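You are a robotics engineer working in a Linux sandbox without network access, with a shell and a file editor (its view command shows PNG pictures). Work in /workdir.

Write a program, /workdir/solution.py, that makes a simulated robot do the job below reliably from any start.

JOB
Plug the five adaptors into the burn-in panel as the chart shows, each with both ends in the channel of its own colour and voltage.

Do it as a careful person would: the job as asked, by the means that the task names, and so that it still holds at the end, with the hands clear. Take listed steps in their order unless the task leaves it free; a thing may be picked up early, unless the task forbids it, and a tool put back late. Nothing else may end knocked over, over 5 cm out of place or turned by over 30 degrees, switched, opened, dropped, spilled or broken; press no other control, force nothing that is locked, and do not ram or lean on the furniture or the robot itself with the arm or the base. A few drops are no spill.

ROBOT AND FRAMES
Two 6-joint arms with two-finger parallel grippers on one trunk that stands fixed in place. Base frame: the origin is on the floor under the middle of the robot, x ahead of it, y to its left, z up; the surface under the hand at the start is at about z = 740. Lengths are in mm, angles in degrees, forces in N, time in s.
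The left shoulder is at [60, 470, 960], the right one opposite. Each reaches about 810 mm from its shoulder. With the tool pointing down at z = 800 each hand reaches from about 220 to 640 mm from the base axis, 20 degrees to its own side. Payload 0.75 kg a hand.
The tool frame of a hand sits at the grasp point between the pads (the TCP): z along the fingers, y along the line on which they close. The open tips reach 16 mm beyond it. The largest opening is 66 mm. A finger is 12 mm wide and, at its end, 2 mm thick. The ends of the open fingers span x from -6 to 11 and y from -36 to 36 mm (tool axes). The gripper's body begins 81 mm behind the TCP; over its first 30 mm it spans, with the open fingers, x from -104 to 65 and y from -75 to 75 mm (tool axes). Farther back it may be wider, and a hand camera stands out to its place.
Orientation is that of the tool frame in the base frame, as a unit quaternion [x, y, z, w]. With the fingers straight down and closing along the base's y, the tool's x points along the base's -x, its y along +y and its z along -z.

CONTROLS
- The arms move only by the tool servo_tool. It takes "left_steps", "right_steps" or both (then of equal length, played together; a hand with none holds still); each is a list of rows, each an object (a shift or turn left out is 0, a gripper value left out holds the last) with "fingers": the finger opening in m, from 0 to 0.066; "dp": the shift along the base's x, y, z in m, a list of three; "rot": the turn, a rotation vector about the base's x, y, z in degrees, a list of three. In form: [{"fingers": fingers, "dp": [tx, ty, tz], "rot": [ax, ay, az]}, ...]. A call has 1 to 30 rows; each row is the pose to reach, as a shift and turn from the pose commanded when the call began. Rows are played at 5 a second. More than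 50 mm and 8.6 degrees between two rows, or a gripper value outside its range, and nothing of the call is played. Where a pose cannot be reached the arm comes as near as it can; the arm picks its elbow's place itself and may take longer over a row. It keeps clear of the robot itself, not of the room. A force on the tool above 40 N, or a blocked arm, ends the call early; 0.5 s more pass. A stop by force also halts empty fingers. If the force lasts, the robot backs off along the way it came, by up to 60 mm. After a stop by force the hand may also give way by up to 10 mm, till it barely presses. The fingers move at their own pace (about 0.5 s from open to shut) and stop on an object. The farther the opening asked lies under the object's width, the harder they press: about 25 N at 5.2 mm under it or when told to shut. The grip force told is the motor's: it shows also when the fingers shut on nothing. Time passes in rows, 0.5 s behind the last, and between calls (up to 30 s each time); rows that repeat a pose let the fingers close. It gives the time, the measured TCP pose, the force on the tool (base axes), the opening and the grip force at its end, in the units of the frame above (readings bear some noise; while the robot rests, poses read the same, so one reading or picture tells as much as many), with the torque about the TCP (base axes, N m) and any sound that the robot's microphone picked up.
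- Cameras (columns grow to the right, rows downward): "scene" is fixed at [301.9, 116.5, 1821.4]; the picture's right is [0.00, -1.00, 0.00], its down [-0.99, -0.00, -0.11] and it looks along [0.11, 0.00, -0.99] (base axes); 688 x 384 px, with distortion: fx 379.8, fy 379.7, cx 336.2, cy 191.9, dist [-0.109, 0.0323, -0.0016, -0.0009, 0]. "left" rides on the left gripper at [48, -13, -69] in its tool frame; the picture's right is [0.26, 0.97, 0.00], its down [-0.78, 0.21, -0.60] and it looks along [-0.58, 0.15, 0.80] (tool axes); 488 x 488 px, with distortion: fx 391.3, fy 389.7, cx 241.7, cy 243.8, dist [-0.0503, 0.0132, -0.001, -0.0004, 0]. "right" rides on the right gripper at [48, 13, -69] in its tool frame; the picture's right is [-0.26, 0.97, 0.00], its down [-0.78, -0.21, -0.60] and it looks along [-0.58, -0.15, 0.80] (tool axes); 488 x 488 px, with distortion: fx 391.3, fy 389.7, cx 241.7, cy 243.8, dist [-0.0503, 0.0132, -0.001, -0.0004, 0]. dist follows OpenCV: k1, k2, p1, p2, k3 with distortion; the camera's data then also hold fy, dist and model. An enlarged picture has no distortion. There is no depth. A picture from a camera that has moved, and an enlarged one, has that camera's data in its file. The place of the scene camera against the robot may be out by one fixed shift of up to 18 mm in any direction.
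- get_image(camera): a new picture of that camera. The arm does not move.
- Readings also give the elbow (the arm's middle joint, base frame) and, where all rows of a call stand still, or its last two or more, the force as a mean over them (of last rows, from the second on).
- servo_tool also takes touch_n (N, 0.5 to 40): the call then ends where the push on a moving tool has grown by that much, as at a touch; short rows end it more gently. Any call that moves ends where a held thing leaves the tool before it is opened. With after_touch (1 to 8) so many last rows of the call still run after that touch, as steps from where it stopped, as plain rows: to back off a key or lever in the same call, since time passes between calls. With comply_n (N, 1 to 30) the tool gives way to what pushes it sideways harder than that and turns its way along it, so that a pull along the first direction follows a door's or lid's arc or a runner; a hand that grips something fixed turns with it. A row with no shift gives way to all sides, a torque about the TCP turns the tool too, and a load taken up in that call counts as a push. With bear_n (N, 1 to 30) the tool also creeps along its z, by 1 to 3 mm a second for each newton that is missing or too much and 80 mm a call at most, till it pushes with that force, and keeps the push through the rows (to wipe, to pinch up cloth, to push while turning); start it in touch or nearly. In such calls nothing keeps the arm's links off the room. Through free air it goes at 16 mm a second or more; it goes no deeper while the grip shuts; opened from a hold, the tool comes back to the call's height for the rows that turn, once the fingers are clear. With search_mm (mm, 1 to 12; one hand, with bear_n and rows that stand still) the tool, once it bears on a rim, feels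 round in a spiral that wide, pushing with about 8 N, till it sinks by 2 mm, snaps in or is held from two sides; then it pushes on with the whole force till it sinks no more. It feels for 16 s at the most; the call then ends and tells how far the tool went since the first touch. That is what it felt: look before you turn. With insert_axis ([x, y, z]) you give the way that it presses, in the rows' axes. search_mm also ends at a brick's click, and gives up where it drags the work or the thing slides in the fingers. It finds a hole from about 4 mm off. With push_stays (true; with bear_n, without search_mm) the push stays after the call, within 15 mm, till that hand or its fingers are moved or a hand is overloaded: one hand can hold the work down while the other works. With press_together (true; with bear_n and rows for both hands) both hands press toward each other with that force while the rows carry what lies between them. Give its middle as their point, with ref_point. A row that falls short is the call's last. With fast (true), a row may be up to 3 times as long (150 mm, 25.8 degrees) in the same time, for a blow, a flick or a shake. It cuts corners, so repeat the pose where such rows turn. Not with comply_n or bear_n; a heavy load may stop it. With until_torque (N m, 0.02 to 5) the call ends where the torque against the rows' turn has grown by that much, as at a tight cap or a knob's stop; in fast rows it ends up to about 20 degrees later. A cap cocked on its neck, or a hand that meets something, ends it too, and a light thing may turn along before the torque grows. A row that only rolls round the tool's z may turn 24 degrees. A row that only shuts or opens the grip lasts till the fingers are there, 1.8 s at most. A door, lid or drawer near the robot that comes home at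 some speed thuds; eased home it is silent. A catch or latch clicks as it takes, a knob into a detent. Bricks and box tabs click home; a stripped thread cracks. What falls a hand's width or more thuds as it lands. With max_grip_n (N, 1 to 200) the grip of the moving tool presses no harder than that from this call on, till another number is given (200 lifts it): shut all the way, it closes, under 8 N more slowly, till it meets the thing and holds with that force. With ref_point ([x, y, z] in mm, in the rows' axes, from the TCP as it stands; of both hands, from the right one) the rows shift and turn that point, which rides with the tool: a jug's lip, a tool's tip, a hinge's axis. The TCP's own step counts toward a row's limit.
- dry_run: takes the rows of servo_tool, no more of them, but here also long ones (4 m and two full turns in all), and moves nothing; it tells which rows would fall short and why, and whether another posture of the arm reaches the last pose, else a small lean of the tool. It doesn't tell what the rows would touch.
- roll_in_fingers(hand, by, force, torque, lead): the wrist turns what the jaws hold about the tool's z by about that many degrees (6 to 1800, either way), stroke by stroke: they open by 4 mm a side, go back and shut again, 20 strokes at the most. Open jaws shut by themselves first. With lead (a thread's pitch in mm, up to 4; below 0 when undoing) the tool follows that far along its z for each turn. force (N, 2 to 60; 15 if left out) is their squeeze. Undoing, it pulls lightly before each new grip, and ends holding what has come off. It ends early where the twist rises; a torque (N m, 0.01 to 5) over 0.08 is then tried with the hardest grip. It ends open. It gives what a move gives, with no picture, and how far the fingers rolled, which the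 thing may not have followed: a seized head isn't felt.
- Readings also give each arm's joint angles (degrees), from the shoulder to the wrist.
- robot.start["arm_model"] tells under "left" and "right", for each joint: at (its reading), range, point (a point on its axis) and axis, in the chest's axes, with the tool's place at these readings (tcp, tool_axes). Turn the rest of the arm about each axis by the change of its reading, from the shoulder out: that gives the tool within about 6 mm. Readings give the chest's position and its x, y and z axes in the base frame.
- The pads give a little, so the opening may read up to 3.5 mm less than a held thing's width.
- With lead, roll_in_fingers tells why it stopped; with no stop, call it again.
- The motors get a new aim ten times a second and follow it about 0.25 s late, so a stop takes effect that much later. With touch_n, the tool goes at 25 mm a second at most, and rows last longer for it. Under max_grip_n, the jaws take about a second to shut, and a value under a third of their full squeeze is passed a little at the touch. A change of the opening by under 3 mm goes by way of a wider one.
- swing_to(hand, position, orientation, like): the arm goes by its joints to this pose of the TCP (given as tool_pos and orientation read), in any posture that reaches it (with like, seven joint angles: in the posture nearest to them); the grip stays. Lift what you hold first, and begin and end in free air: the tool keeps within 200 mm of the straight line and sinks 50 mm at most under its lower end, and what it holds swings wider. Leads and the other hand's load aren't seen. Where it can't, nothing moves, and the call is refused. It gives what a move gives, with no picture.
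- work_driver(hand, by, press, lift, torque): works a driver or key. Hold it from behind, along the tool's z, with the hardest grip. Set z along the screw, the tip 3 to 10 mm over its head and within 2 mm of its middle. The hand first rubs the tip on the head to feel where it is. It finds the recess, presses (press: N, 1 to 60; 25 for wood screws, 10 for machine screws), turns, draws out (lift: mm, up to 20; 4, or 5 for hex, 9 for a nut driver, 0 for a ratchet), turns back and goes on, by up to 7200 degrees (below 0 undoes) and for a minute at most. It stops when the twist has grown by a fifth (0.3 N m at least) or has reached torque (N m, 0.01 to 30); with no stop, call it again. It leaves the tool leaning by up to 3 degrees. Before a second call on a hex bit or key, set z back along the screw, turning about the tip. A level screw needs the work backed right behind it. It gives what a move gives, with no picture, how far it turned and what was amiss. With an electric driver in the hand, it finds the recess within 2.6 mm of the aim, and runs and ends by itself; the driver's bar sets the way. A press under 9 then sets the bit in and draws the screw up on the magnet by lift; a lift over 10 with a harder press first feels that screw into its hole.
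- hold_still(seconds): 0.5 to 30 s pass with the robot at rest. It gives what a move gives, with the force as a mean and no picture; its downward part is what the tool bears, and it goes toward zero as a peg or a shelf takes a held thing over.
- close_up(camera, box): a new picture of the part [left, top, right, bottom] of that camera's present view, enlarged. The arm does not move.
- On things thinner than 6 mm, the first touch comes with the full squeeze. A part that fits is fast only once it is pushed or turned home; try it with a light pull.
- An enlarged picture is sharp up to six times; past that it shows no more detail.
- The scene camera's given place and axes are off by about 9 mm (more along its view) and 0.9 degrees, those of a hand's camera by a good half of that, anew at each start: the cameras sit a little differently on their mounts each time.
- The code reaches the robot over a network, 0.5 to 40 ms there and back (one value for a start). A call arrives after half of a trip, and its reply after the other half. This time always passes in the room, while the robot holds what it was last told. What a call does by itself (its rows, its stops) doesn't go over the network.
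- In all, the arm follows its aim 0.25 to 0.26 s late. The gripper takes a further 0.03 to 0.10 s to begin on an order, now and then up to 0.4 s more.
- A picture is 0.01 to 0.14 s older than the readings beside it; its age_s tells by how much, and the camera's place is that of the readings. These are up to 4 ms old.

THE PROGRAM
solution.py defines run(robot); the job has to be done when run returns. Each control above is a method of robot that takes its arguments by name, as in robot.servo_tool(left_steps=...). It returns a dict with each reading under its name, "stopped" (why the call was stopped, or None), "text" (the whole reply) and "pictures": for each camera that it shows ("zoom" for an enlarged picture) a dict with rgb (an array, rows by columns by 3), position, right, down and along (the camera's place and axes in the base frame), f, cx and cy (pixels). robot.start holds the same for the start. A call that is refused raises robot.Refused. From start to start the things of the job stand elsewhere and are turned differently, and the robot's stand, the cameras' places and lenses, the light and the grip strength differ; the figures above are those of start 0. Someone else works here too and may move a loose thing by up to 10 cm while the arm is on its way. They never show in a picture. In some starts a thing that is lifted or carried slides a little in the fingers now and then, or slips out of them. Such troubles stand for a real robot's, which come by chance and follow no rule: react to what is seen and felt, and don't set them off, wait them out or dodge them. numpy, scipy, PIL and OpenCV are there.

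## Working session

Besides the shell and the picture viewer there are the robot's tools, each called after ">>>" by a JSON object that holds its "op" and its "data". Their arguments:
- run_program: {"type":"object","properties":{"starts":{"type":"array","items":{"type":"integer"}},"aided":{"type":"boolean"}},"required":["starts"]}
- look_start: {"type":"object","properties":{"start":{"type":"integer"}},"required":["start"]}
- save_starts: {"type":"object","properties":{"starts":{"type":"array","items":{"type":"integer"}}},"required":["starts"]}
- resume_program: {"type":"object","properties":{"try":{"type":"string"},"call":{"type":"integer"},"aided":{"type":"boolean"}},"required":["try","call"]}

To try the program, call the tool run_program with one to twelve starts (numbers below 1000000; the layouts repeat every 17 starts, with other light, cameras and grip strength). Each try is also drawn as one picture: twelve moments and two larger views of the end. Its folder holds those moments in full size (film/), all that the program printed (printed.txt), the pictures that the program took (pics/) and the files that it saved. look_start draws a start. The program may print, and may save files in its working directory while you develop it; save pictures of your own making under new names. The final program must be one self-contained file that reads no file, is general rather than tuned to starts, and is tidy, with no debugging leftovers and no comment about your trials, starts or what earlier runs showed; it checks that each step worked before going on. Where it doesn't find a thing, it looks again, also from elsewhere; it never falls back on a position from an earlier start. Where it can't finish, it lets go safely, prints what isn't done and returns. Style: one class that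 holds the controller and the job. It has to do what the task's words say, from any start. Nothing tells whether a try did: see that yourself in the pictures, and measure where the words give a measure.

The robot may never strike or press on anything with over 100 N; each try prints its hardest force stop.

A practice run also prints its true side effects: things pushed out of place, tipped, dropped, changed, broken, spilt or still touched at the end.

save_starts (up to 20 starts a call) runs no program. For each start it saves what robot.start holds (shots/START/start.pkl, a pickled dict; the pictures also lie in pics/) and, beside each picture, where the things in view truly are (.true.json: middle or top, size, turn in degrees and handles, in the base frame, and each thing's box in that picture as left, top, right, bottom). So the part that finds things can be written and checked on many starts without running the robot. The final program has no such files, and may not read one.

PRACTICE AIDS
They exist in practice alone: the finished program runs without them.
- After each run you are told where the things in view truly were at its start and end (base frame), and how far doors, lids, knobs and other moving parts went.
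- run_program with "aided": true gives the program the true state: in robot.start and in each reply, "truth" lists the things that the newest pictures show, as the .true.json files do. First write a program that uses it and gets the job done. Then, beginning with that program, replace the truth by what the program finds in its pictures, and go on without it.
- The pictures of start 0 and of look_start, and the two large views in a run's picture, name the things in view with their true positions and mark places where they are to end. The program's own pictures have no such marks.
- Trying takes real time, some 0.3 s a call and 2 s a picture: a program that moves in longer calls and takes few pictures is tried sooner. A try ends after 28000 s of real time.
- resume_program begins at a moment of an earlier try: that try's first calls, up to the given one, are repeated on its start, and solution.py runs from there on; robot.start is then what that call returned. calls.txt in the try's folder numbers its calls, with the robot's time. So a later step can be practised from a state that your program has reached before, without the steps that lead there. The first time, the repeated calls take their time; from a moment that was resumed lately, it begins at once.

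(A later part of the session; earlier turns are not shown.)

>>> {"op": "run_program", "data": {"starts": [1010,2007,2008,2009,2010,2011,2012,2013,2014,2015,2016,2017]}}

```text
start 1010: the program ran to its end; ended at 635 s after 576 calls; force stops 0; side effects: none; picture: runs/037_start1010/film.png
truly, at the start (base frame, mm): adaptor lead middle [302.0, 184.0, 743.0]; mains adaptor middle [411.0, 258.0, 752.0], turned -66.0 degrees; barrel plug middle [441.0, 214.0, 746.0], turned -71.0 degrees; adaptor lead middle [307.0, 356.0, 743.0]; mains adaptor middle [441.0, 371.0, 752.0], turned -96.0 degrees; barrel plug middle [439.0, 319.0, 746.0], turned -96.0 degrees; adaptor lead middle [312.0, 64.0, 743.0]; mains adaptor middle [441.0, 21.0, 752.0], turned -119.0 degrees; barrel plug middle [418.0, -25.0, 746.0], turned -120.0 degrees; adaptor lead middle [320.0, -77.0, 743.0]; mains adaptor middle [449.0, -115.0, 752.0], turned -118.0 degrees; barrel plug middle [428.0, -162.0, 746.0], turned -118.0 degrees; adaptor lead middle [336.0, 97.0, 744.0]; mains adaptor middle [457.0, 157.0, 752.0], turned -76.0 degrees; barrel plug middle [474.0, 108.0, 746.0], turned -76.0 degrees; bus bar middle [358.0, -375.0, 755.0], turned -90.0 degrees
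truly, at the end (base frame, mm): adaptor lead middle [399.0, 382.0, 767.0]; mains adaptor middle [527.0, 408.0, 795.0], turned -90.0 degrees; barrel plug middle [531.0, 348.0, 795.0], turned -90.0 degrees; adaptor lead middle [400.0, 266.0, 767.0]; mains adaptor middle [527.0, 284.0, 795.0], turned -90.0 degrees; barrel plug middle [530.0, 224.0, 795.0], turned -91.0 degrees; adaptor lead middle [408.0, 140.0, 765.0]; mains adaptor middle [527.0, 160.0, 795.0], turned -89.0 degrees; barrel plug middle [531.0, 100.0, 795.0], turned -90.0 degrees; adaptor lead middle [399.0, 11.0, 767.0]; mains adaptor middle [527.0, 36.0, 795.0], turned -90.0 degrees; barrel plug middle [531.0, -24.0, 795.0], turned -90.0 degrees; adaptor lead middle [399.0, -109.0, 766.0]; mains adaptor middle [527.0, -88.0, 795.0], turned -91.0 degrees; barrel plug middle [531.0, -148.0, 795.0], turned -91.0 degrees; bus bar middle [358.0, -375.0, 755.0], turned -90.0 degrees
All five adaptors are plugged in.

start 2007: the program ran to its end; ended at 577 s after 524 calls; force stops 0; side effects: none; picture: runs/037_start2007/film.png
truly, at the start (base frame, mm): adaptor lead middle [360.0, 326.0, 743.0]; mains adaptor middle [487.0, 282.0, 752.0], turned -121.0 degrees; barrel plug middle [463.0, 235.0, 746.0], turned -121.0 degrees; adaptor lead middle [335.0, 433.0, 743.0]; mains adaptor middle [470.0, 429.0, 752.0], turned -103.0 degrees; barrel plug middle [462.0, 378.0, 746.0], turned -103.0 degrees; adaptor lead middle [304.0, -24.0, 743.0]; mains adaptor middle [425.0, 35.0, 752.0], turned -75.0 degrees; barrel plug middle [442.0, -14.0, 746.0], turned -76.0 degrees; adaptor lead middle [294.0, -97.0, 744.0]; mains adaptor middle [428.0, -122.0, 752.0], turned -113.0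 degrees; barrel plug middle [410.0, -170.0, 746.0], turned -114.0 degrees; adaptor lead middle [342.0, 116.0, 743.0]; mains adaptor middle [471.0, 154.0, 752.0], turned -86.0 degrees; barrel plug middle [479.0, 102.0, 746.0], turned -86.0 degrees
truly, at the end (base frame, mm): adaptor lead middle [399.0, 383.0, 766.0]; mains adaptor middle [527.0, 408.0, 795.0], turned -90.0 degrees; barrel plug middle [531.0, 348.0, 795.0], turned -90.0 degrees; adaptor lead middle [399.0, 261.0, 767.0]; mains adaptor middle [527.0, 284.0, 795.0], turned -90.0 degrees; barrel plug middle [531.0, 224.0, 795.0], turned -89.0 degrees; adaptor lead middle [399.0, 134.0, 768.0]; mains adaptor middle [527.0, 160.0, 795.0], turned -90.0 degrees; barrel plug middle [530.0, 99.0, 795.0], turned -88.0 degrees; adaptor lead middle [399.0, 9.0, 767.0]; mains adaptor middle [527.0, 36.0, 795.0], turned -90.0 degrees; barrel plug middle [531.0, -24.0, 795.0], turned -91.0 degrees; adaptor lead middle [399.0, -125.0, 766.0]; mains adaptor middle [527.0, -88.0, 795.0], turned -91.0 degrees; barrel plug middle [531.0, -148.0, 795.0], turned -90.0 degrees; bus bar middle [358.0, -375.0, 755.0], turned -90.0 degrees
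All five adaptors are plugged in.

start 2008: the program ran to its end; ended at 595 s after 519 calls; force stops 0; side effects: none; picture: runs/037_start2008/film.png
truly, at the start (base frame, mm): adaptor lead middle [315.0, 326.0, 743.0]; mains adaptor middle [448.0, 302.0, 752.0], turned -112.0 degrees; barrel plug middle [432.0, 252.0, 746.0], turned -112.0 degrees; adaptor lead middle [355.0, 354.0, 744.0]; mains adaptor middle [469.0, 426.0, 752.0], turned -70.0 degrees; barrel plug middle [491.0, 379.0, 746.0], turned -69.0 degrees; adaptor lead middle [314.0, -27.0, 743.0]; mains adaptor middle [442.0, 23.0, 752.0], turned -79.0 degrees; barrel plug middle [449.0, -28.0, 746.0], turned -84.0 degrees; adaptor lead middle [310.0, -99.0, 744.0]; mains adaptor middle [444.0, -95.0, 752.0], turned -99.0 degrees; barrel plug middle [440.0, -147.0, 746.0], turned -100.0 degrees; adaptor lead middle [309.0, 169.0, 743.0]; mains adaptor middle [441.0, 196.0, 752.0], turned -90.0 degrees; barrel plug middle [445.0, 144.0, 746.0], turned -90.0 degrees
truly, at the end (base frame, mm): adaptor lead middle [406.0, 394.0, 763.0]; mains adaptor middle [527.0, 408.0, 795.0], turned -90.0 degrees; barrel plug middle [531.0, 348.0, 795.0], turned -90.0 degrees; adaptor lead middle [400.0, 262.0, 766.0]; mains adaptor middle [527.0, 284.0, 795.0], turned -89.0 degrees; barrel plug middle [531.0, 224.0, 795.0], turned -89.0 degrees; adaptor lead middle [399.0, 134.0, 768.0]; mains adaptor middle [527.0, 160.0, 795.0], turned -89.0 degrees; barrel plug middle [531.0, 100.0, 795.0], turned -90.0 degrees; adaptor lead middle [399.0, 11.0, 767.0]; mains adaptor middle [527.0, 36.0, 795.0], turned -90.0 degrees; barrel plug middle [531.0, -24.0, 795.0], turned -91.0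 degrees; adaptor lead middle [399.0, -127.0, 767.0]; mains adaptor middle [527.0, -88.0, 795.0], turned -90.0 degrees; barrel plug middle [531.0, -148.0, 795.0], turned -91.0 degrees; bus bar middle [358.0, -375.0, 755.0], turned -90.0 degrees
black mains: the plug slipped out of the fingers
All five adaptors are plugged in.

start 2009: the program ran to its end; ended at 600 s after 556 calls; force stops 0; side effects: none; picture: runs/037_start2009/film.png
truly, at the start (base frame, mm): adaptor lead middle [360.0, 270.0, 743.0]; mains adaptor middle [492.0, 297.0, 752.0], turned -90.0 degrees; barrel plug middle [496.0, 245.0, 746.0], turned -90.0 degrees; adaptor lead middle [324.0, 384.0, 743.0]; mains adaptor middle [453.0, 420.0, 752.0], turned -86.0 degrees; barrel plug middle [461.0, 369.0, 746.0], turned -86.0 degrees; adaptor lead middle [341.0, -20.0, 743.0]; mains adaptor middle [473.0, 6.0, 752.0], turned -90.0 degrees; barrel plug middle [477.0, -46.0, 746.0], turned -90.0 degrees; adaptor lead middle [270.0, -134.0, 743.0]; mains adaptor middle [402.0, -107.0, 752.0], turned -90.0 degrees; barrel plug middle [406.0, -159.0, 746.0], turned -90.0 degrees; adaptor lead middle [336.0, 129.0, 743.0]; mains adaptor middle [471.0, 127.0, 752.0], turned -103.0 degrees; barrel plug middle [463.0, 75.0, 746.0], turned -103.0 degrees
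truly, at the end (base frame, mm): adaptor lead middle [399.0, 384.0, 767.0]; mains adaptor middle [527.0, 408.0, 795.0], turned -90.0 degrees; barrel plug middle [531.0, 348.0, 795.0], turned -90.0 degrees; adaptor lead middle [399.0, 253.0, 767.0]; mains adaptor middle [527.0, 284.0, 795.0], turned -90.0 degrees; barrel plug middle [531.0, 224.0, 795.0], turned -90.0 degrees; adaptor lead middle [399.0, 137.0, 767.0]; mains adaptor middle [527.0, 160.0, 795.0], turned -89.0 degrees; barrel plug middle [531.0, 100.0, 795.0], turned -89.0 degrees; adaptor lead middle [399.0, 10.0, 767.0]; mains adaptor middle [527.0, 36.0, 795.0], turned -89.0 degrees; barrel plug middle [531.0, -24.0, 795.0], turned -92.0 degrees; adaptor lead middle [399.0, -126.0, 766.0]; mains adaptor middle [527.0, -88.0, 795.0], turned -90.0 degrees; barrel plug middle [531.0, -148.0, 795.0], turned -90.0 degrees; bus bar middle [358.0, -375.0, 755.0], turned -90.0 degrees
All five adaptors are plugged in.

start 2010: the program ran to its end; ended at 608 s after 566 calls; force stops 0; side effects: none; picture: runs/037_start2010/film.png
truly, at the start (base frame, mm): adaptor lead middle [270.0, 238.0, 744.0]; mains adaptor middle [404.0, 255.0, 752.0], turned -96.0 degrees; barrel plug middle [404.0, 203.0, 746.0], turned -94.0 degrees; adaptor lead middle [355.0, 307.0, 743.0]; mains adaptor middle [478.0, 371.0, 752.0], turned -73.0 degrees; barrel plug middle [489.0, 319.0, 746.0], turned -70.0 degrees; adaptor lead middle [312.0, -26.0, 743.0]; mains adaptor middle [431.0, 37.0, 752.0], turned -74.0 degrees; barrel plug middle [449.0, -12.0, 746.0], turned -74.0 degrees; adaptor lead middle [272.0, -113.0, 743.0]; mains adaptor middle [402.0, -78.0, 752.0], turned -87.0 degrees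; barrel plug middle [409.0, -129.0, 746.0], turned -87.0 degrees; adaptor lead middle [361.0, 139.0, 743.0]; mains adaptor middle [491.0, 172.0, 752.0], turned -88.0 degrees; barrel plug middle [497.0, 120.0, 746.0], turned -88.0 degrees
truly, at the end (base frame, mm): adaptor lead middle [399.0, 383.0, 767.0]; mains adaptor middle [527.0, 408.0, 795.0], turned -90.0 degrees; barrel plug middle [531.0, 348.0, 795.0], turned -89.0 degrees; adaptor lead middle [399.0, 246.0, 767.0]; mains adaptor middle [527.0, 284.0, 795.0], turned -90.0 degrees; barrel plug middle [531.0, 224.0, 795.0], turned -90.0 degrees; adaptor lead middle [399.0, 134.0, 768.0]; mains adaptor middle [526.0, 160.0, 795.0], turned -89.0 degrees; barrel plug middle [531.0, 100.0, 795.0], turned -89.0 degrees; adaptor lead middle [399.0, 10.0, 766.0]; mains adaptor middle [527.0, 36.0, 795.0], turned -90.0 degrees; barrel plug middle [531.0, -24.0, 795.0], turned -91.0 degrees; adaptor lead middle [400.0, -109.0, 766.0]; mains adaptor middle [527.0, -88.0, 795.0], turned -91.0 degrees; barrel plug middle [531.0, -148.0, 795.0], turned -90.0 degrees; bus bar middle [358.0, -375.0, 755.0], turned -90.0 degrees
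All five adaptors are plugged in.

start 2011: the program ran to its end; ended at 540 s after 484 calls; force stops 0; side effects: none; picture: runs/037_start2011/film.png
truly, at the start (base frame, mm): adaptor lead middle [327.0, 214.0, 743.0]; mains adaptor middle [454.0, 261.0, 752.0], turned -82.0 degrees; barrel plug middle [465.0, 210.0, 746.0], turned -82.0 degrees; adaptor lead middle [348.0, 389.0, 743.0]; mains adaptor middle [469.0, 447.0, 752.0], turned -76.0 degrees; barrel plug middle [485.0, 397.0, 746.0], turned -76.0 degrees; adaptor lead middle [342.0, 30.0, 743.0]; mains adaptor middle [473.0, 62.0, 752.0], turned -88.0 degrees; barrel plug middle [479.0, 11.0, 746.0], turned -88.0 degrees; adaptor lead middle [353.0, -69.0, 743.0]; mains adaptor middle [486.0, -52.0, 752.0], turned -94.0 degrees; barrel plug middle [486.0, -104.0, 746.0], turned -94.0 degrees; adaptor lead middle [300.0, 133.0, 743.0]; mains adaptor middle [431.0, 164.0, 752.0], turned -88.0 degrees; barrel plug middle [436.0, 112.0, 746.0], turned -88.0 degrees
truly, at the end (base frame, mm): adaptor lead middle [399.0, 384.0, 767.0]; mains adaptor middle [527.0, 408.0, 795.0], turned -90.0 degrees; barrel plug middle [531.0, 348.0, 795.0], turned -90.0 degrees; adaptor lead middle [399.0, 246.0, 766.0]; mains adaptor middle [527.0, 284.0, 795.0], turned -89.0 degrees; barrel plug middle [531.0, 224.0, 795.0], turned -89.0 degrees; adaptor lead middle [399.0, 134.0, 768.0]; mains adaptor middle [527.0, 160.0, 796.0], turned -90.0 degrees; barrel plug middle [531.0, 100.0, 795.0], turned -90.0 degrees; adaptor lead middle [399.0, 11.0, 766.0]; mains adaptor middle [527.0, 36.0, 795.0], turned -91.0 degrees; barrel plug middle [531.0, -24.0, 795.0], turned -91.0 degrees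; adaptor lead middle [399.0, -122.0, 766.0]; mains adaptor middle [527.0, -88.0, 795.0], turned -91.0 degrees; barrel plug middle [530.0, -148.0, 795.0], turned -92.0 degrees; bus bar middle [358.0, -375.0, 755.0], turned -90.0 degrees
All five adaptors are plugged in.

start 2012: the program ran to its end; ended at 509 s after 457 calls; force stops 0; side effects: none; picture: runs/037_start2012/film.png
truly, at the start (base frame, mm): adaptor lead middle [268.0, 280.0, 743.0]; mains adaptor middle [401.0, 260.0, 752.0], turned -110.0 degrees; barrel plug middle [387.0, 210.0, 746.0], turned -110.0 degrees; adaptor lead middle [321.0, 385.0, 743.0]; mains adaptor middle [455.0, 397.0, 752.0], turned -96.0 degrees; barrel plug middle [453.0, 345.0, 746.0], turned -96.0 degrees; adaptor lead middle [305.0, 17.0, 743.0]; mains adaptor middle [434.0, 53.0, 752.0], turned -86.0 degrees; barrel plug middle [442.0, 1.0, 746.0], turned -86.0 degrees; adaptor lead middle [282.0, -168.0, 743.0]; mains adaptor middle [392.0, -90.0, 752.0], turned -66.0 degrees; barrel plug middle [416.0, -136.0, 746.0], turned -66.0 degrees; adaptor lead middle [364.0, 105.0, 743.0]; mains adaptor middle [475.0, 182.0, 752.0], turned -67.0 degrees; barrel plug middle [499.0, 136.0, 746.0], turned -67.0 degrees; earth bar middle [390.0, -375.0, 753.0], turned -90.0 degrees
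truly, at the end (base frame, mm): adaptor lead middle [399.0, 382.0, 767.0]; mains adaptor middle [527.0, 408.0, 795.0], turned -90.0 degrees; barrel plug middle [531.0, 348.0, 795.0], turned -90.0 degrees; adaptor lead middle [399.0, 260.0, 767.0]; mains adaptor middle [527.0, 284.0, 795.0], turned -90.0 degrees; barrel plug middle [530.0, 224.0, 795.0], turned -90.0 degrees; adaptor lead middle [399.0, 138.0, 768.0]; mains adaptor middle [527.0, 160.0, 795.0], turned -89.0 degrees; barrel plug middle [531.0, 100.0, 795.0], turned -90.0 degrees; adaptor lead middle [399.0, 9.0, 767.0]; mains adaptor middle [527.0, 36.0, 795.0], turned -90.0 degrees; barrel plug middle [531.0, -24.0, 795.0], turned -91.0 degrees; adaptor lead middle [399.0, -124.0, 767.0]; mains adaptor middle [527.0, -88.0, 795.0], turned -91.0 degrees; barrel plug middle [530.0, -148.0, 795.0], turned -92.0 degrees; bus bar middle [358.0, -375.0, 755.0], turned -90.0 degrees
All five adaptors are plugged in.

start 2013: the program ran to its end; ended at 1488 s after 1241 calls; force stops 0; side effects: none; picture: runs/037_start2013/film.png
truly, at the start (base frame, mm): adaptor lead middle [302.0, 184.0, 743.0]; mains adaptor middle [411.0, 258.0, 752.0], turned -66.0 degrees; barrel plug middle [441.0, 214.0, 746.0], turned -71.0 degrees; adaptor lead middle [307.0, 356.0, 743.0]; mains adaptor middle [441.0, 371.0, 752.0], turned -96.0 degrees; barrel plug middle [439.0, 319.0, 746.0], turned -96.0 degrees; adaptor lead middle [312.0, 64.0, 743.0]; mains adaptor middle [441.0, 21.0, 752.0], turned -119.0 degrees; barrel plug middle [418.0, -25.0, 746.0], turned -120.0 degrees; adaptor lead middle [320.0, -77.0, 743.0]; mains adaptor middle [449.0, -115.0, 752.0], turned -118.0 degrees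; barrel plug middle [428.0, -162.0, 746.0], turned -118.0 degrees; adaptor lead middle [336.0, 97.0, 744.0]; mains adaptor middle [457.0, 157.0, 752.0], turned -76.0 degrees; barrel plug middle [474.0, 108.0, 746.0], turned -76.0 degrees; bus bar middle [358.0, -375.0, 755.0], turned -90.0 degrees
truly, at the end (base frame, mm): adaptor lead middle [399.0, 382.0, 767.0]; mains adaptor middle [527.0, 408.0, 795.0], turned -90.0 degrees; barrel plug middle [531.0, 348.0, 795.0], turned -90.0 degrees; adaptor lead middle [400.0, 263.0, 767.0]; mains adaptor middle [527.0, 284.0, 795.0], turned -90.0 degrees; barrel plug middle [531.0, 224.0, 795.0], turned -89.0 degrees; adaptor lead middle [337.0, -73.0, 763.0]; mains adaptor middle [364.0, -46.0, 763.0], turned 110.0 degrees; adaptor lead middle [407.0, -29.0, 768.0]; mains adaptor middle [527.0, 36.0, 795.0], turned -90.0 degrees; barrel plug middle [531.0, -24.0, 795.0], turned -91.0 degrees; adaptor lead middle [401.0, -104.0, 764.0]; mains adaptor middle [527.0, -88.0, 795.0], turned -91.0 degrees; barrel plug middle [531.0, -148.0, 795.0], turned -90.0 degrees; bus bar middle [358.0, -375.0, 755.0], turned -90.0 degrees; earth bar middle [390.0, -375.0, 753.0], turned -90.0 degrees
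red load: the plug has moved
black mains: the plug has moved
black mains: the plug has moved
black mains: the plug has moved
black mains: the plug was not found
black mains: the plug was not found
black mains: the fingers shut to 0.0 mm, not on the plug
black load: the plug is not where it was
black load: the plug was not found
black load: the fingers shut to 0.0 mm, not on the plug
black mains: the plug was not found
black mains: the fingers shut to 0.0 mm, not on the plug
black load: the plug was not found
black load: the fingers shut to 0.1 mm, not on the plug
black mains: the plug was not found
black mains: the fingers shut to 0.2 mm, not on the plug
black load: the plug was not found
black load: the fingers shut to 0.0 mm, not on the plug
black mains: the plug was not found
black mains: the fingers shut to 0.0 mm, not on the plug
black load: the plug was not found
black load: the fingers shut to 0.2 mm, not on the plug
Not plugged in: black load, black mains

start 2014: the program ran to its end; ended at 605 s after 523 calls; force stops 0; side effects: none; picture: runs/037_start2014/film.png
truly, at the start (base frame, mm): adaptor lead middle [328.0, 219.0, 744.0]; mains adaptor middle [447.0, 282.0, 752.0], turned -73.0 degrees; barrel plug middle [465.0, 233.0, 746.0], turned -74.0 degrees; adaptor lead middle [323.0, 344.0, 743.0]; mains adaptor middle [443.0, 404.0, 752.0], turned -75.0 degrees; barrel plug middle [460.0, 355.0, 746.0], turned -75.0 degrees; adaptor lead middle [299.0, -47.0, 743.0]; mains adaptor middle [424.0, 1.0, 752.0], turned -81.0 degrees; barrel plug middle [437.0, -50.0, 746.0], turned -81.0 degrees; adaptor lead middle [327.0, -190.0, 743.0]; mains adaptor middle [440.0, -116.0, 752.0], turned -69.0 degrees; barrel plug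 middle [462.0, -163.0, 746.0], turned -69.0 degrees; adaptor lead middle [350.0, 186.0, 744.0]; mains adaptor middle [488.0, 176.0, 752.0], turned -107.0 degrees; barrel plug middle [470.0, 127.0, 746.0], turned -97.0 degrees; earth bar middle [390.0, -375.0, 753.0], turned -90.0 degrees
truly, at the end (base frame, mm): adaptor lead middle [399.0, 379.0, 766.0]; mains adaptor middle [527.0, 408.0, 795.0], turned -90.0 degrees; barrel plug middle [531.0, 348.0, 795.0], turned -90.0 degrees; adaptor lead middle [399.0, 249.0, 767.0]; mains adaptor middle [527.0, 284.0, 795.0], turned -90.0 degrees; barrel plug middle [531.0, 224.0, 795.0], turned -89.0 degrees; adaptor lead middle [399.0, 137.0, 767.0]; mains adaptor middle [527.0, 160.0, 795.0], turned -89.0 degrees; barrel plug middle [531.0, 100.0, 795.0], turned -89.0 degrees; adaptor lead middle [399.0, 11.0, 767.0]; mains adaptor middle [527.0, 36.0, 795.0], turned -90.0 degrees; barrel plug middle [531.0, -24.0, 795.0], turned -90.0 degrees; adaptor lead middle [400.0, -116.0, 764.0]; mains adaptor middle [527.0, -88.0, 795.0], turned -91.0 degrees; barrel plug middle [531.0, -148.0, 795.0], turned -90.0 degrees; bus bar middle [358.0, -375.0, 755.0], turned -90.0 degrees
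All five adaptors are plugged in.

start 2015: the program ran to its end; ended at 630 s after 552 calls; force stops 0; side effects: none; picture: runs/037_start2015/film.png
truly, at the start (base frame, mm): adaptor lead middle [320.0, 254.0, 744.0]; mains adaptor middle [451.0, 283.0, 752.0], turned -89.0 degrees; barrel plug middle [456.0, 231.0, 746.0], turned -90.0 degrees; adaptor lead middle [339.0, 391.0, 743.0]; mains adaptor middle [473.0, 390.0, 752.0], turned -102.0 degrees; barrel plug middle [466.0, 338.0, 746.0], turned -102.0 degrees; adaptor lead middle [331.0, 68.0, 743.0]; mains adaptor middle [463.0, 38.0, 752.0], turned -115.0 degrees; barrel plug middle [444.0, -11.0, 746.0], turned -115.0 degrees; adaptor lead middle [286.0, -176.0, 743.0]; mains adaptor middle [390.0, -91.0, 752.0], turned -62.0 degrees; barrel plug middle [418.0, -135.0, 746.0], turned -62.0 degrees; adaptor lead middle [367.0, 204.0, 744.0]; mains adaptor middle [494.0, 162.0, 752.0], turned -118.0 degrees; barrel plug middle [473.0, 114.0, 746.0], turned -120.0 degrees; bus bar middle [358.0, -375.0, 755.0], turned -90.0 degrees
truly, at the end (base frame, mm): adaptor lead middle [399.0, 381.0, 767.0]; mains adaptor middle [527.0, 408.0, 795.0], turned -90.0 degrees; barrel plug middle [531.0, 348.0, 795.0], turned -89.0 degrees; adaptor lead middle [399.0, 249.0, 767.0]; mains adaptor middle [527.0, 284.0, 795.0], turned -90.0 degrees; barrel plug middle [531.0, 224.0, 795.0], turned -89.0 degrees; adaptor lead middle [400.0, 140.0, 767.0]; mains adaptor middle [527.0, 160.0, 795.0], turned -90.0 degrees; barrel plug middle [531.0, 100.0, 795.0], turned -89.0 degrees; adaptor lead middle [399.0, 10.0, 767.0]; mains adaptor middle [527.0, 36.0, 795.0], turned -90.0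 degrees; barrel plug middle [531.0, -24.0, 795.0], turned -91.0 degrees; adaptor lead middle [400.0, -120.0, 765.0]; mains adaptor middle [527.0, -88.0, 795.0], turned -90.0 degrees; barrel plug middle [531.0, -148.0, 795.0], turned -90.0 degrees; bus bar middle [358.0, -375.0, 755.0], turned -90.0 degrees
All five adaptors are plugged in.

start 2016: the program ran to its end; ended at 529 s after 470 calls; force stops 0; side effects: none; picture: runs/037_start2016/film.png
truly, at the start (base frame, mm): adaptor lead middle [347.0, 198.0, 743.0]; mains adaptor middle [453.0, 268.0, 752.0], turned -55.0 degrees; barrel plug middle [485.0, 228.0, 746.0], turned -55.0 degrees; adaptor lead middle [325.0, 383.0, 743.0]; mains adaptor middle [444.0, 446.0, 752.0], turned -74.0 degrees; barrel plug middle [462.0, 397.0, 746.0], turned -74.0 degrees; adaptor lead middle [307.0, -37.0, 743.0]; mains adaptor middle [424.0, 30.0, 752.0], turned -72.0 degrees; barrel plug middle [444.0, -19.0, 746.0], turned -72.0 degrees; adaptor lead middle [346.0, -211.0, 743.0]; mains adaptor middle [455.0, -150.0, 752.0], turned -58.0 degrees; barrel plug middle [486.0, -192.0, 746.0], turned -58.0 degrees; adaptor lead middle [302.0, 115.0, 743.0]; mains adaptor middle [429.0, 161.0, 752.0], turned -81.0 degrees; barrel plug middle [440.0, 110.0, 746.0], turned -81.0 degrees
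truly, at the end (base frame, mm): adaptor lead middle [403.0, 401.0, 767.0]; mains adaptor middle [527.0, 408.0, 795.0], turned -90.0 degrees; barrel plug middle [531.0, 348.0, 795.0], turned -90.0 degrees; adaptor lead middle [399.0, 252.0, 767.0]; mains adaptor middle [527.0, 284.0, 795.0], turned -90.0 degrees; barrel plug middle [531.0, 224.0, 795.0], turned -89.0 degrees; adaptor lead middle [399.0, 138.0, 767.0]; mains adaptor middle [527.0, 160.0, 795.0], turned -90.0 degrees; barrel plug middle [531.0, 100.0, 795.0], turned -89.0 degrees; adaptor lead middle [403.0, 31.0, 766.0]; mains adaptor middle [527.0, 36.0, 795.0], turned -91.0 degrees; barrel plug middle [531.0, -24.0, 795.0], turned -91.0 degrees; adaptor lead middle [399.0, -126.0, 767.0]; mains adaptor middle [527.0, -88.0, 795.0], turned -91.0 degrees; barrel plug middle [531.0, -148.0, 795.0], turned -90.0 degrees; bus bar middle [358.0, -375.0, 755.0], turned -90.0 degrees
All five adaptors are plugged in.

start 2017: the program ran to its end; ended at 783 s after 731 calls; force stops 1, the hardest at 40 N; side effects: none; picture: runs/037_start2017/film.png
truly, at the start (base frame, mm): adaptor lead middle [292.0, 213.0, 744.0]; mains adaptor middle [421.0, 248.0, 752.0], turned -84.0 degrees; barrel plug middle [430.0, 197.0, 746.0], turned -88.0 degrees; adaptor lead middle [276.0, 379.0, 743.0]; mains adaptor middle [406.0, 414.0, 752.0], turned -86.0 degrees; barrel plug middle [413.0, 363.0, 746.0], turned -86.0 degrees; adaptor lead middle [316.0, 52.0, 743.0]; mains adaptor middle [440.0, -2.0, 752.0], turned -125.0 degrees; barrel plug middle [414.0, -46.0, 746.0], turned -125.0 degrees; adaptor lead middle [344.0, -99.0, 743.0]; mains adaptor middle [478.0, -111.0, 752.0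], turned -106.0 degrees; barrel plug middle [467.0, -162.0, 746.0], turned -107.0 degrees; adaptor lead middle [330.0, 176.0, 743.0]; mains adaptor middle [460.0, 138.0, 752.0], turned -118.0 degrees; barrel plug middle [439.0, 91.0, 746.0], turned -118.0 degrees
truly, at the end (base frame, mm): adaptor lead middle [399.0, 381.0, 767.0]; mains adaptor middle [527.0, 408.0, 795.0], turned -90.0 degrees; barrel plug middle [531.0, 348.0, 795.0], turned -90.0 degrees; adaptor lead middle [399.0, 261.0, 767.0]; mains adaptor middle [527.0, 284.0, 795.0], turned -90.0 degrees; barrel plug middle [531.0, 224.0, 795.0], turned -89.0 degrees; adaptor lead middle [400.0, 141.0, 767.0]; mains adaptor middle [527.0, 160.0, 795.0], turned -89.0 degrees; barrel plug middle [531.0, 100.0, 795.0], turned -89.0 degrees; adaptor lead middle [403.0, 29.0, 770.0]; mains adaptor middle [527.0, 36.0, 795.0], turned -89.0 degrees; barrel plug middle [531.0, -24.0, 795.0], turned -90.0 degrees; adaptor lead middle [400.0, -126.0, 765.0]; mains adaptor middle [527.0, -88.0, 795.0], turned -90.0 degrees; barrel plug middle [531.0, -148.0, 795.0], turned -90.0 degrees; bus bar middle [358.0, -375.0, 755.0], turned -90.0 degrees
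yellow load: the plug did not go in
right hand: stopped in row 1 (right hand): the force on the tool passed its limit at 40 N (the readings are from after the stop); the commanded pose is now the measured one
All five adaptors are plugged in.
```

```bash
cd /workdir/dev; grep -v "look \|MISS\|places\|  \. \|held\|grip \|measure_\|find_way\|HEARD\|confirm\|insert" ../runs/037_start2013/trace.txt | sed 's/fit x \[[^]]*\]//' | cut -c1-110 | awk '$1<620' | grep -v "survey" | head -120
```

```text
    0  calibrate left
    0  calibrate right
    0  recover 
   24  view_lead yellow
   27  view_lead black
   34  view_lead red
   38  ends_to_swap -> black mains red load
   38  carry_round black mains red load
   38   free_spot -> (-143 40 12 y-16)
   38   pick_up left black mains 15
   45    found  n 49 share 0.63 shown 1.00 (-87 -115 12 y-29) score 2.37
   50   lay_down left (-143 40 12 y-16)
   58    found  n 64 share 0.83 shown 1.00 (-138 44 12 y-14 p7 r0) score 2.55
   58   free_spot -> (-210 137 6 y14)
   58   pick_up left red load 21
   61    found  n 49 share 0.91 shown 1.00 (-57 -20 6 y14) score 2.62
   67   lay_down left (-210 137 6 y14)
   76    found  n 48 share 0.91 shown 1.00 (-212 147 7 y56) score 2.64
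   76   free_spot -> (-135 -89 12 y-29)
   76   pick_up left black mains 21
   78    found  n 61 share 0.78 shown 1.00 (-136 44 12 y-12) score 2.51
   83   lay_down left (-135 -89 12 y-29)
   90    found  n 58 share 0.74 shown 1.00 (-135 -90 12 y-29) score 2.50
   90   free_spot -> (-63 -22 6 y14)
   90   pick_up left red load 24
   95    found  n 45 share 0.87 shown 1.00 (-210 145 6 y72) score 2.56
   99   lay_down left (-63 -22 6 y14)
  111    found  n 48 share 0.91 shown 1.00 (-60 -22 6 y10) score 2.49
  111  view_lead red
  114  view_lead black
  120  ends_to_swap -> red load black mains
  120  carry_round red load black mains
  120   free_spot -> (-202 -138 6 y-30)
  120   pick_up left red load 24
  126    found  n 48 share 0.91 shown 1.00 (-60 -22 6 y10) score 2.49
  130   lay_down left (-202 -138 6 y-30)
  139    found  n 47 share 0.89 shown 1.00 (-202 -138 6 y-32) score 2.53
  139   free_spot -> (-235 -205 12 y-60)
  139   pick_up left black mains 24
  141    found  n 60 share 0.80 shown 1.00 (-135 -90 12 y-29) score 2.56
  145   lay_down left (-235 -205 12 y-60)
  153    found  n 42 share 0.55 shown 1.00 (-232 -209 12 y-68) score 2.23
  153   free_spot -> (-127 -32 6 y11)
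  153   pick_up right red load 33
  161    found  n 47 share 0.90 shown 1.00 (-202 -139 6 y-31) score 2.53
  165   lay_down right (-127 -32 6 y11)
  172    found  n 45 share 0.88 shown 1.00 (-127 -34 6 y10) score 2.55
  172   free_spot -> (-139 -89 12 y-15)
  172   pick_up right black mains 24
  177    found  n 50 share 0.65 shown 1.00 (-237 -205 6 y-72 p3 r-4) score 1.95
  184   lay_down right (-139 -89 12 y-15)
  195    found  n 53 share 0.75 shown 1.00 (-136 -87 12 y-16) score 2.46
  195  view_lead red
  201  view_lead black
  204  view_lead white
  207  view_lead blue
  212  clear_lane red
  216   free_spot -> (-96 -378 6 y0)
  216   pick_up right yellow load 12
  220    found  n 52 share 0.88 shown 1.00 (-103 -296 6 y-28) score 2.70
  224   lay_down right (-96 -378 6 y0)
  232    found  n 50 share 0.91 shown 1.00 (-93 -380 7 y-7) score 2.70
  232   free_spot -> (-89 -322 12 y0)
  232   pick_up right yellow mains 18
  235    found  n 93 share 0.94 shown 1.00 (-79 -251 12 y-28) score 2.78
  239   lay_down right (-89 -322 12 y0)
  248    found  n 88 share 0.94 shown 1.00 (-89 -320 12 y-1) score 2.80
  248  plug_in red load
  248   pick_up right red load 30
  251    found  n 47 share 0.90 shown 1.00 (-127 -34 6 y9) score 2.58
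  251    TROUBLE the plug has moved
  251  recover 
  253  plug_in red load
  253   pick_up right red load 33
  254    found  n 46 share 0.90 shown 1.00 (-128 -34 6 y9) score 2.53
  281  plug_in red mains
  287   free_spot -> (-203 -66 12 y0)
  287   pick_up left red mains 24
  297    found  n 86 share 0.96 shown 1.00 (-71 32 12 y23) score 2.75
  302   lay_down left (-203 -66 12 y0)
  311    found  n 84 share 0.94 shown 1.00 (-202 -66 13 y-0) score 2.78
  311  plug_in red mains
  311   pick_up right red mains 24
  318    found  n 95 share 0.94 shown 1.00 (-203 -66 13 y0) score 2.76
  344  clear_lane blue
  349   free_spot -> (-96 -6 6 y0)
  349   pick_up left white load 24
  352    found  n 44 share 0.81 shown 1.00 (-90 86 6 y16) score 2.55
  358   lay_down left (-96 -6 6 y0)
  365    found  n 42 share 0.79 shown 1.00 (-95 -7 6 y0) score 2.56
  365   free_spot -> (-89 50 12 y0)
  365   pick_up left white mains 21
  368    found  n 82 share 0.93 shown 1.00 (-117 133 12 y24) score 2.73
  372   lay_down left (-89 50 12 y0)
  379    found  n 85 share 0.92 shown 1.00 (-89 46 12 y1) score 2.75
  379  plug_in blue load
  379   pick_up left blue load 15
  382    found  n 51 share 0.91 shown 1.00 (-91 188 6 y-6) score 2.69
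  405  plug_in blue mains
  405   pick_up left blue mains 12
  407    found  n 90 share 0.94 shown 1.00 (-86 239 12 y-5) score 2.63
  432  clear_lane white
  432  plug_in white mains
  432   pick_up left white mains 21
  434    found  n 85 share 0.92 shown 1.00 (-89 46 12 y1) score 2.76
  460  plug_in white load
  460   pick_up left white load 24
  463    found  n 43 share 0.83 shown 1.00 (-96 -14 7 y-33) score 2.60
  490  clear_lane black
  490  plug_in black mains
  493   free_spot -> (-182 -108 18 y30 p-0 r42)
  493   pick_up right black mains 27
  508    found  n 47 share 0.60 shown 1.00 (-127 -88 11 y74) score 2.15
  508    TROUBLE the plug has moved
  508  recover 
  510  plug_in black mains
  518   free_spot -> (-167 -105 12 y0)
  518   pick_up left black mains 12
  524    found  n 54 share 0.69 shown 1.00 (-121 -85 15 y74) score 2.40
  524    TROUBLE the plug has moved
```

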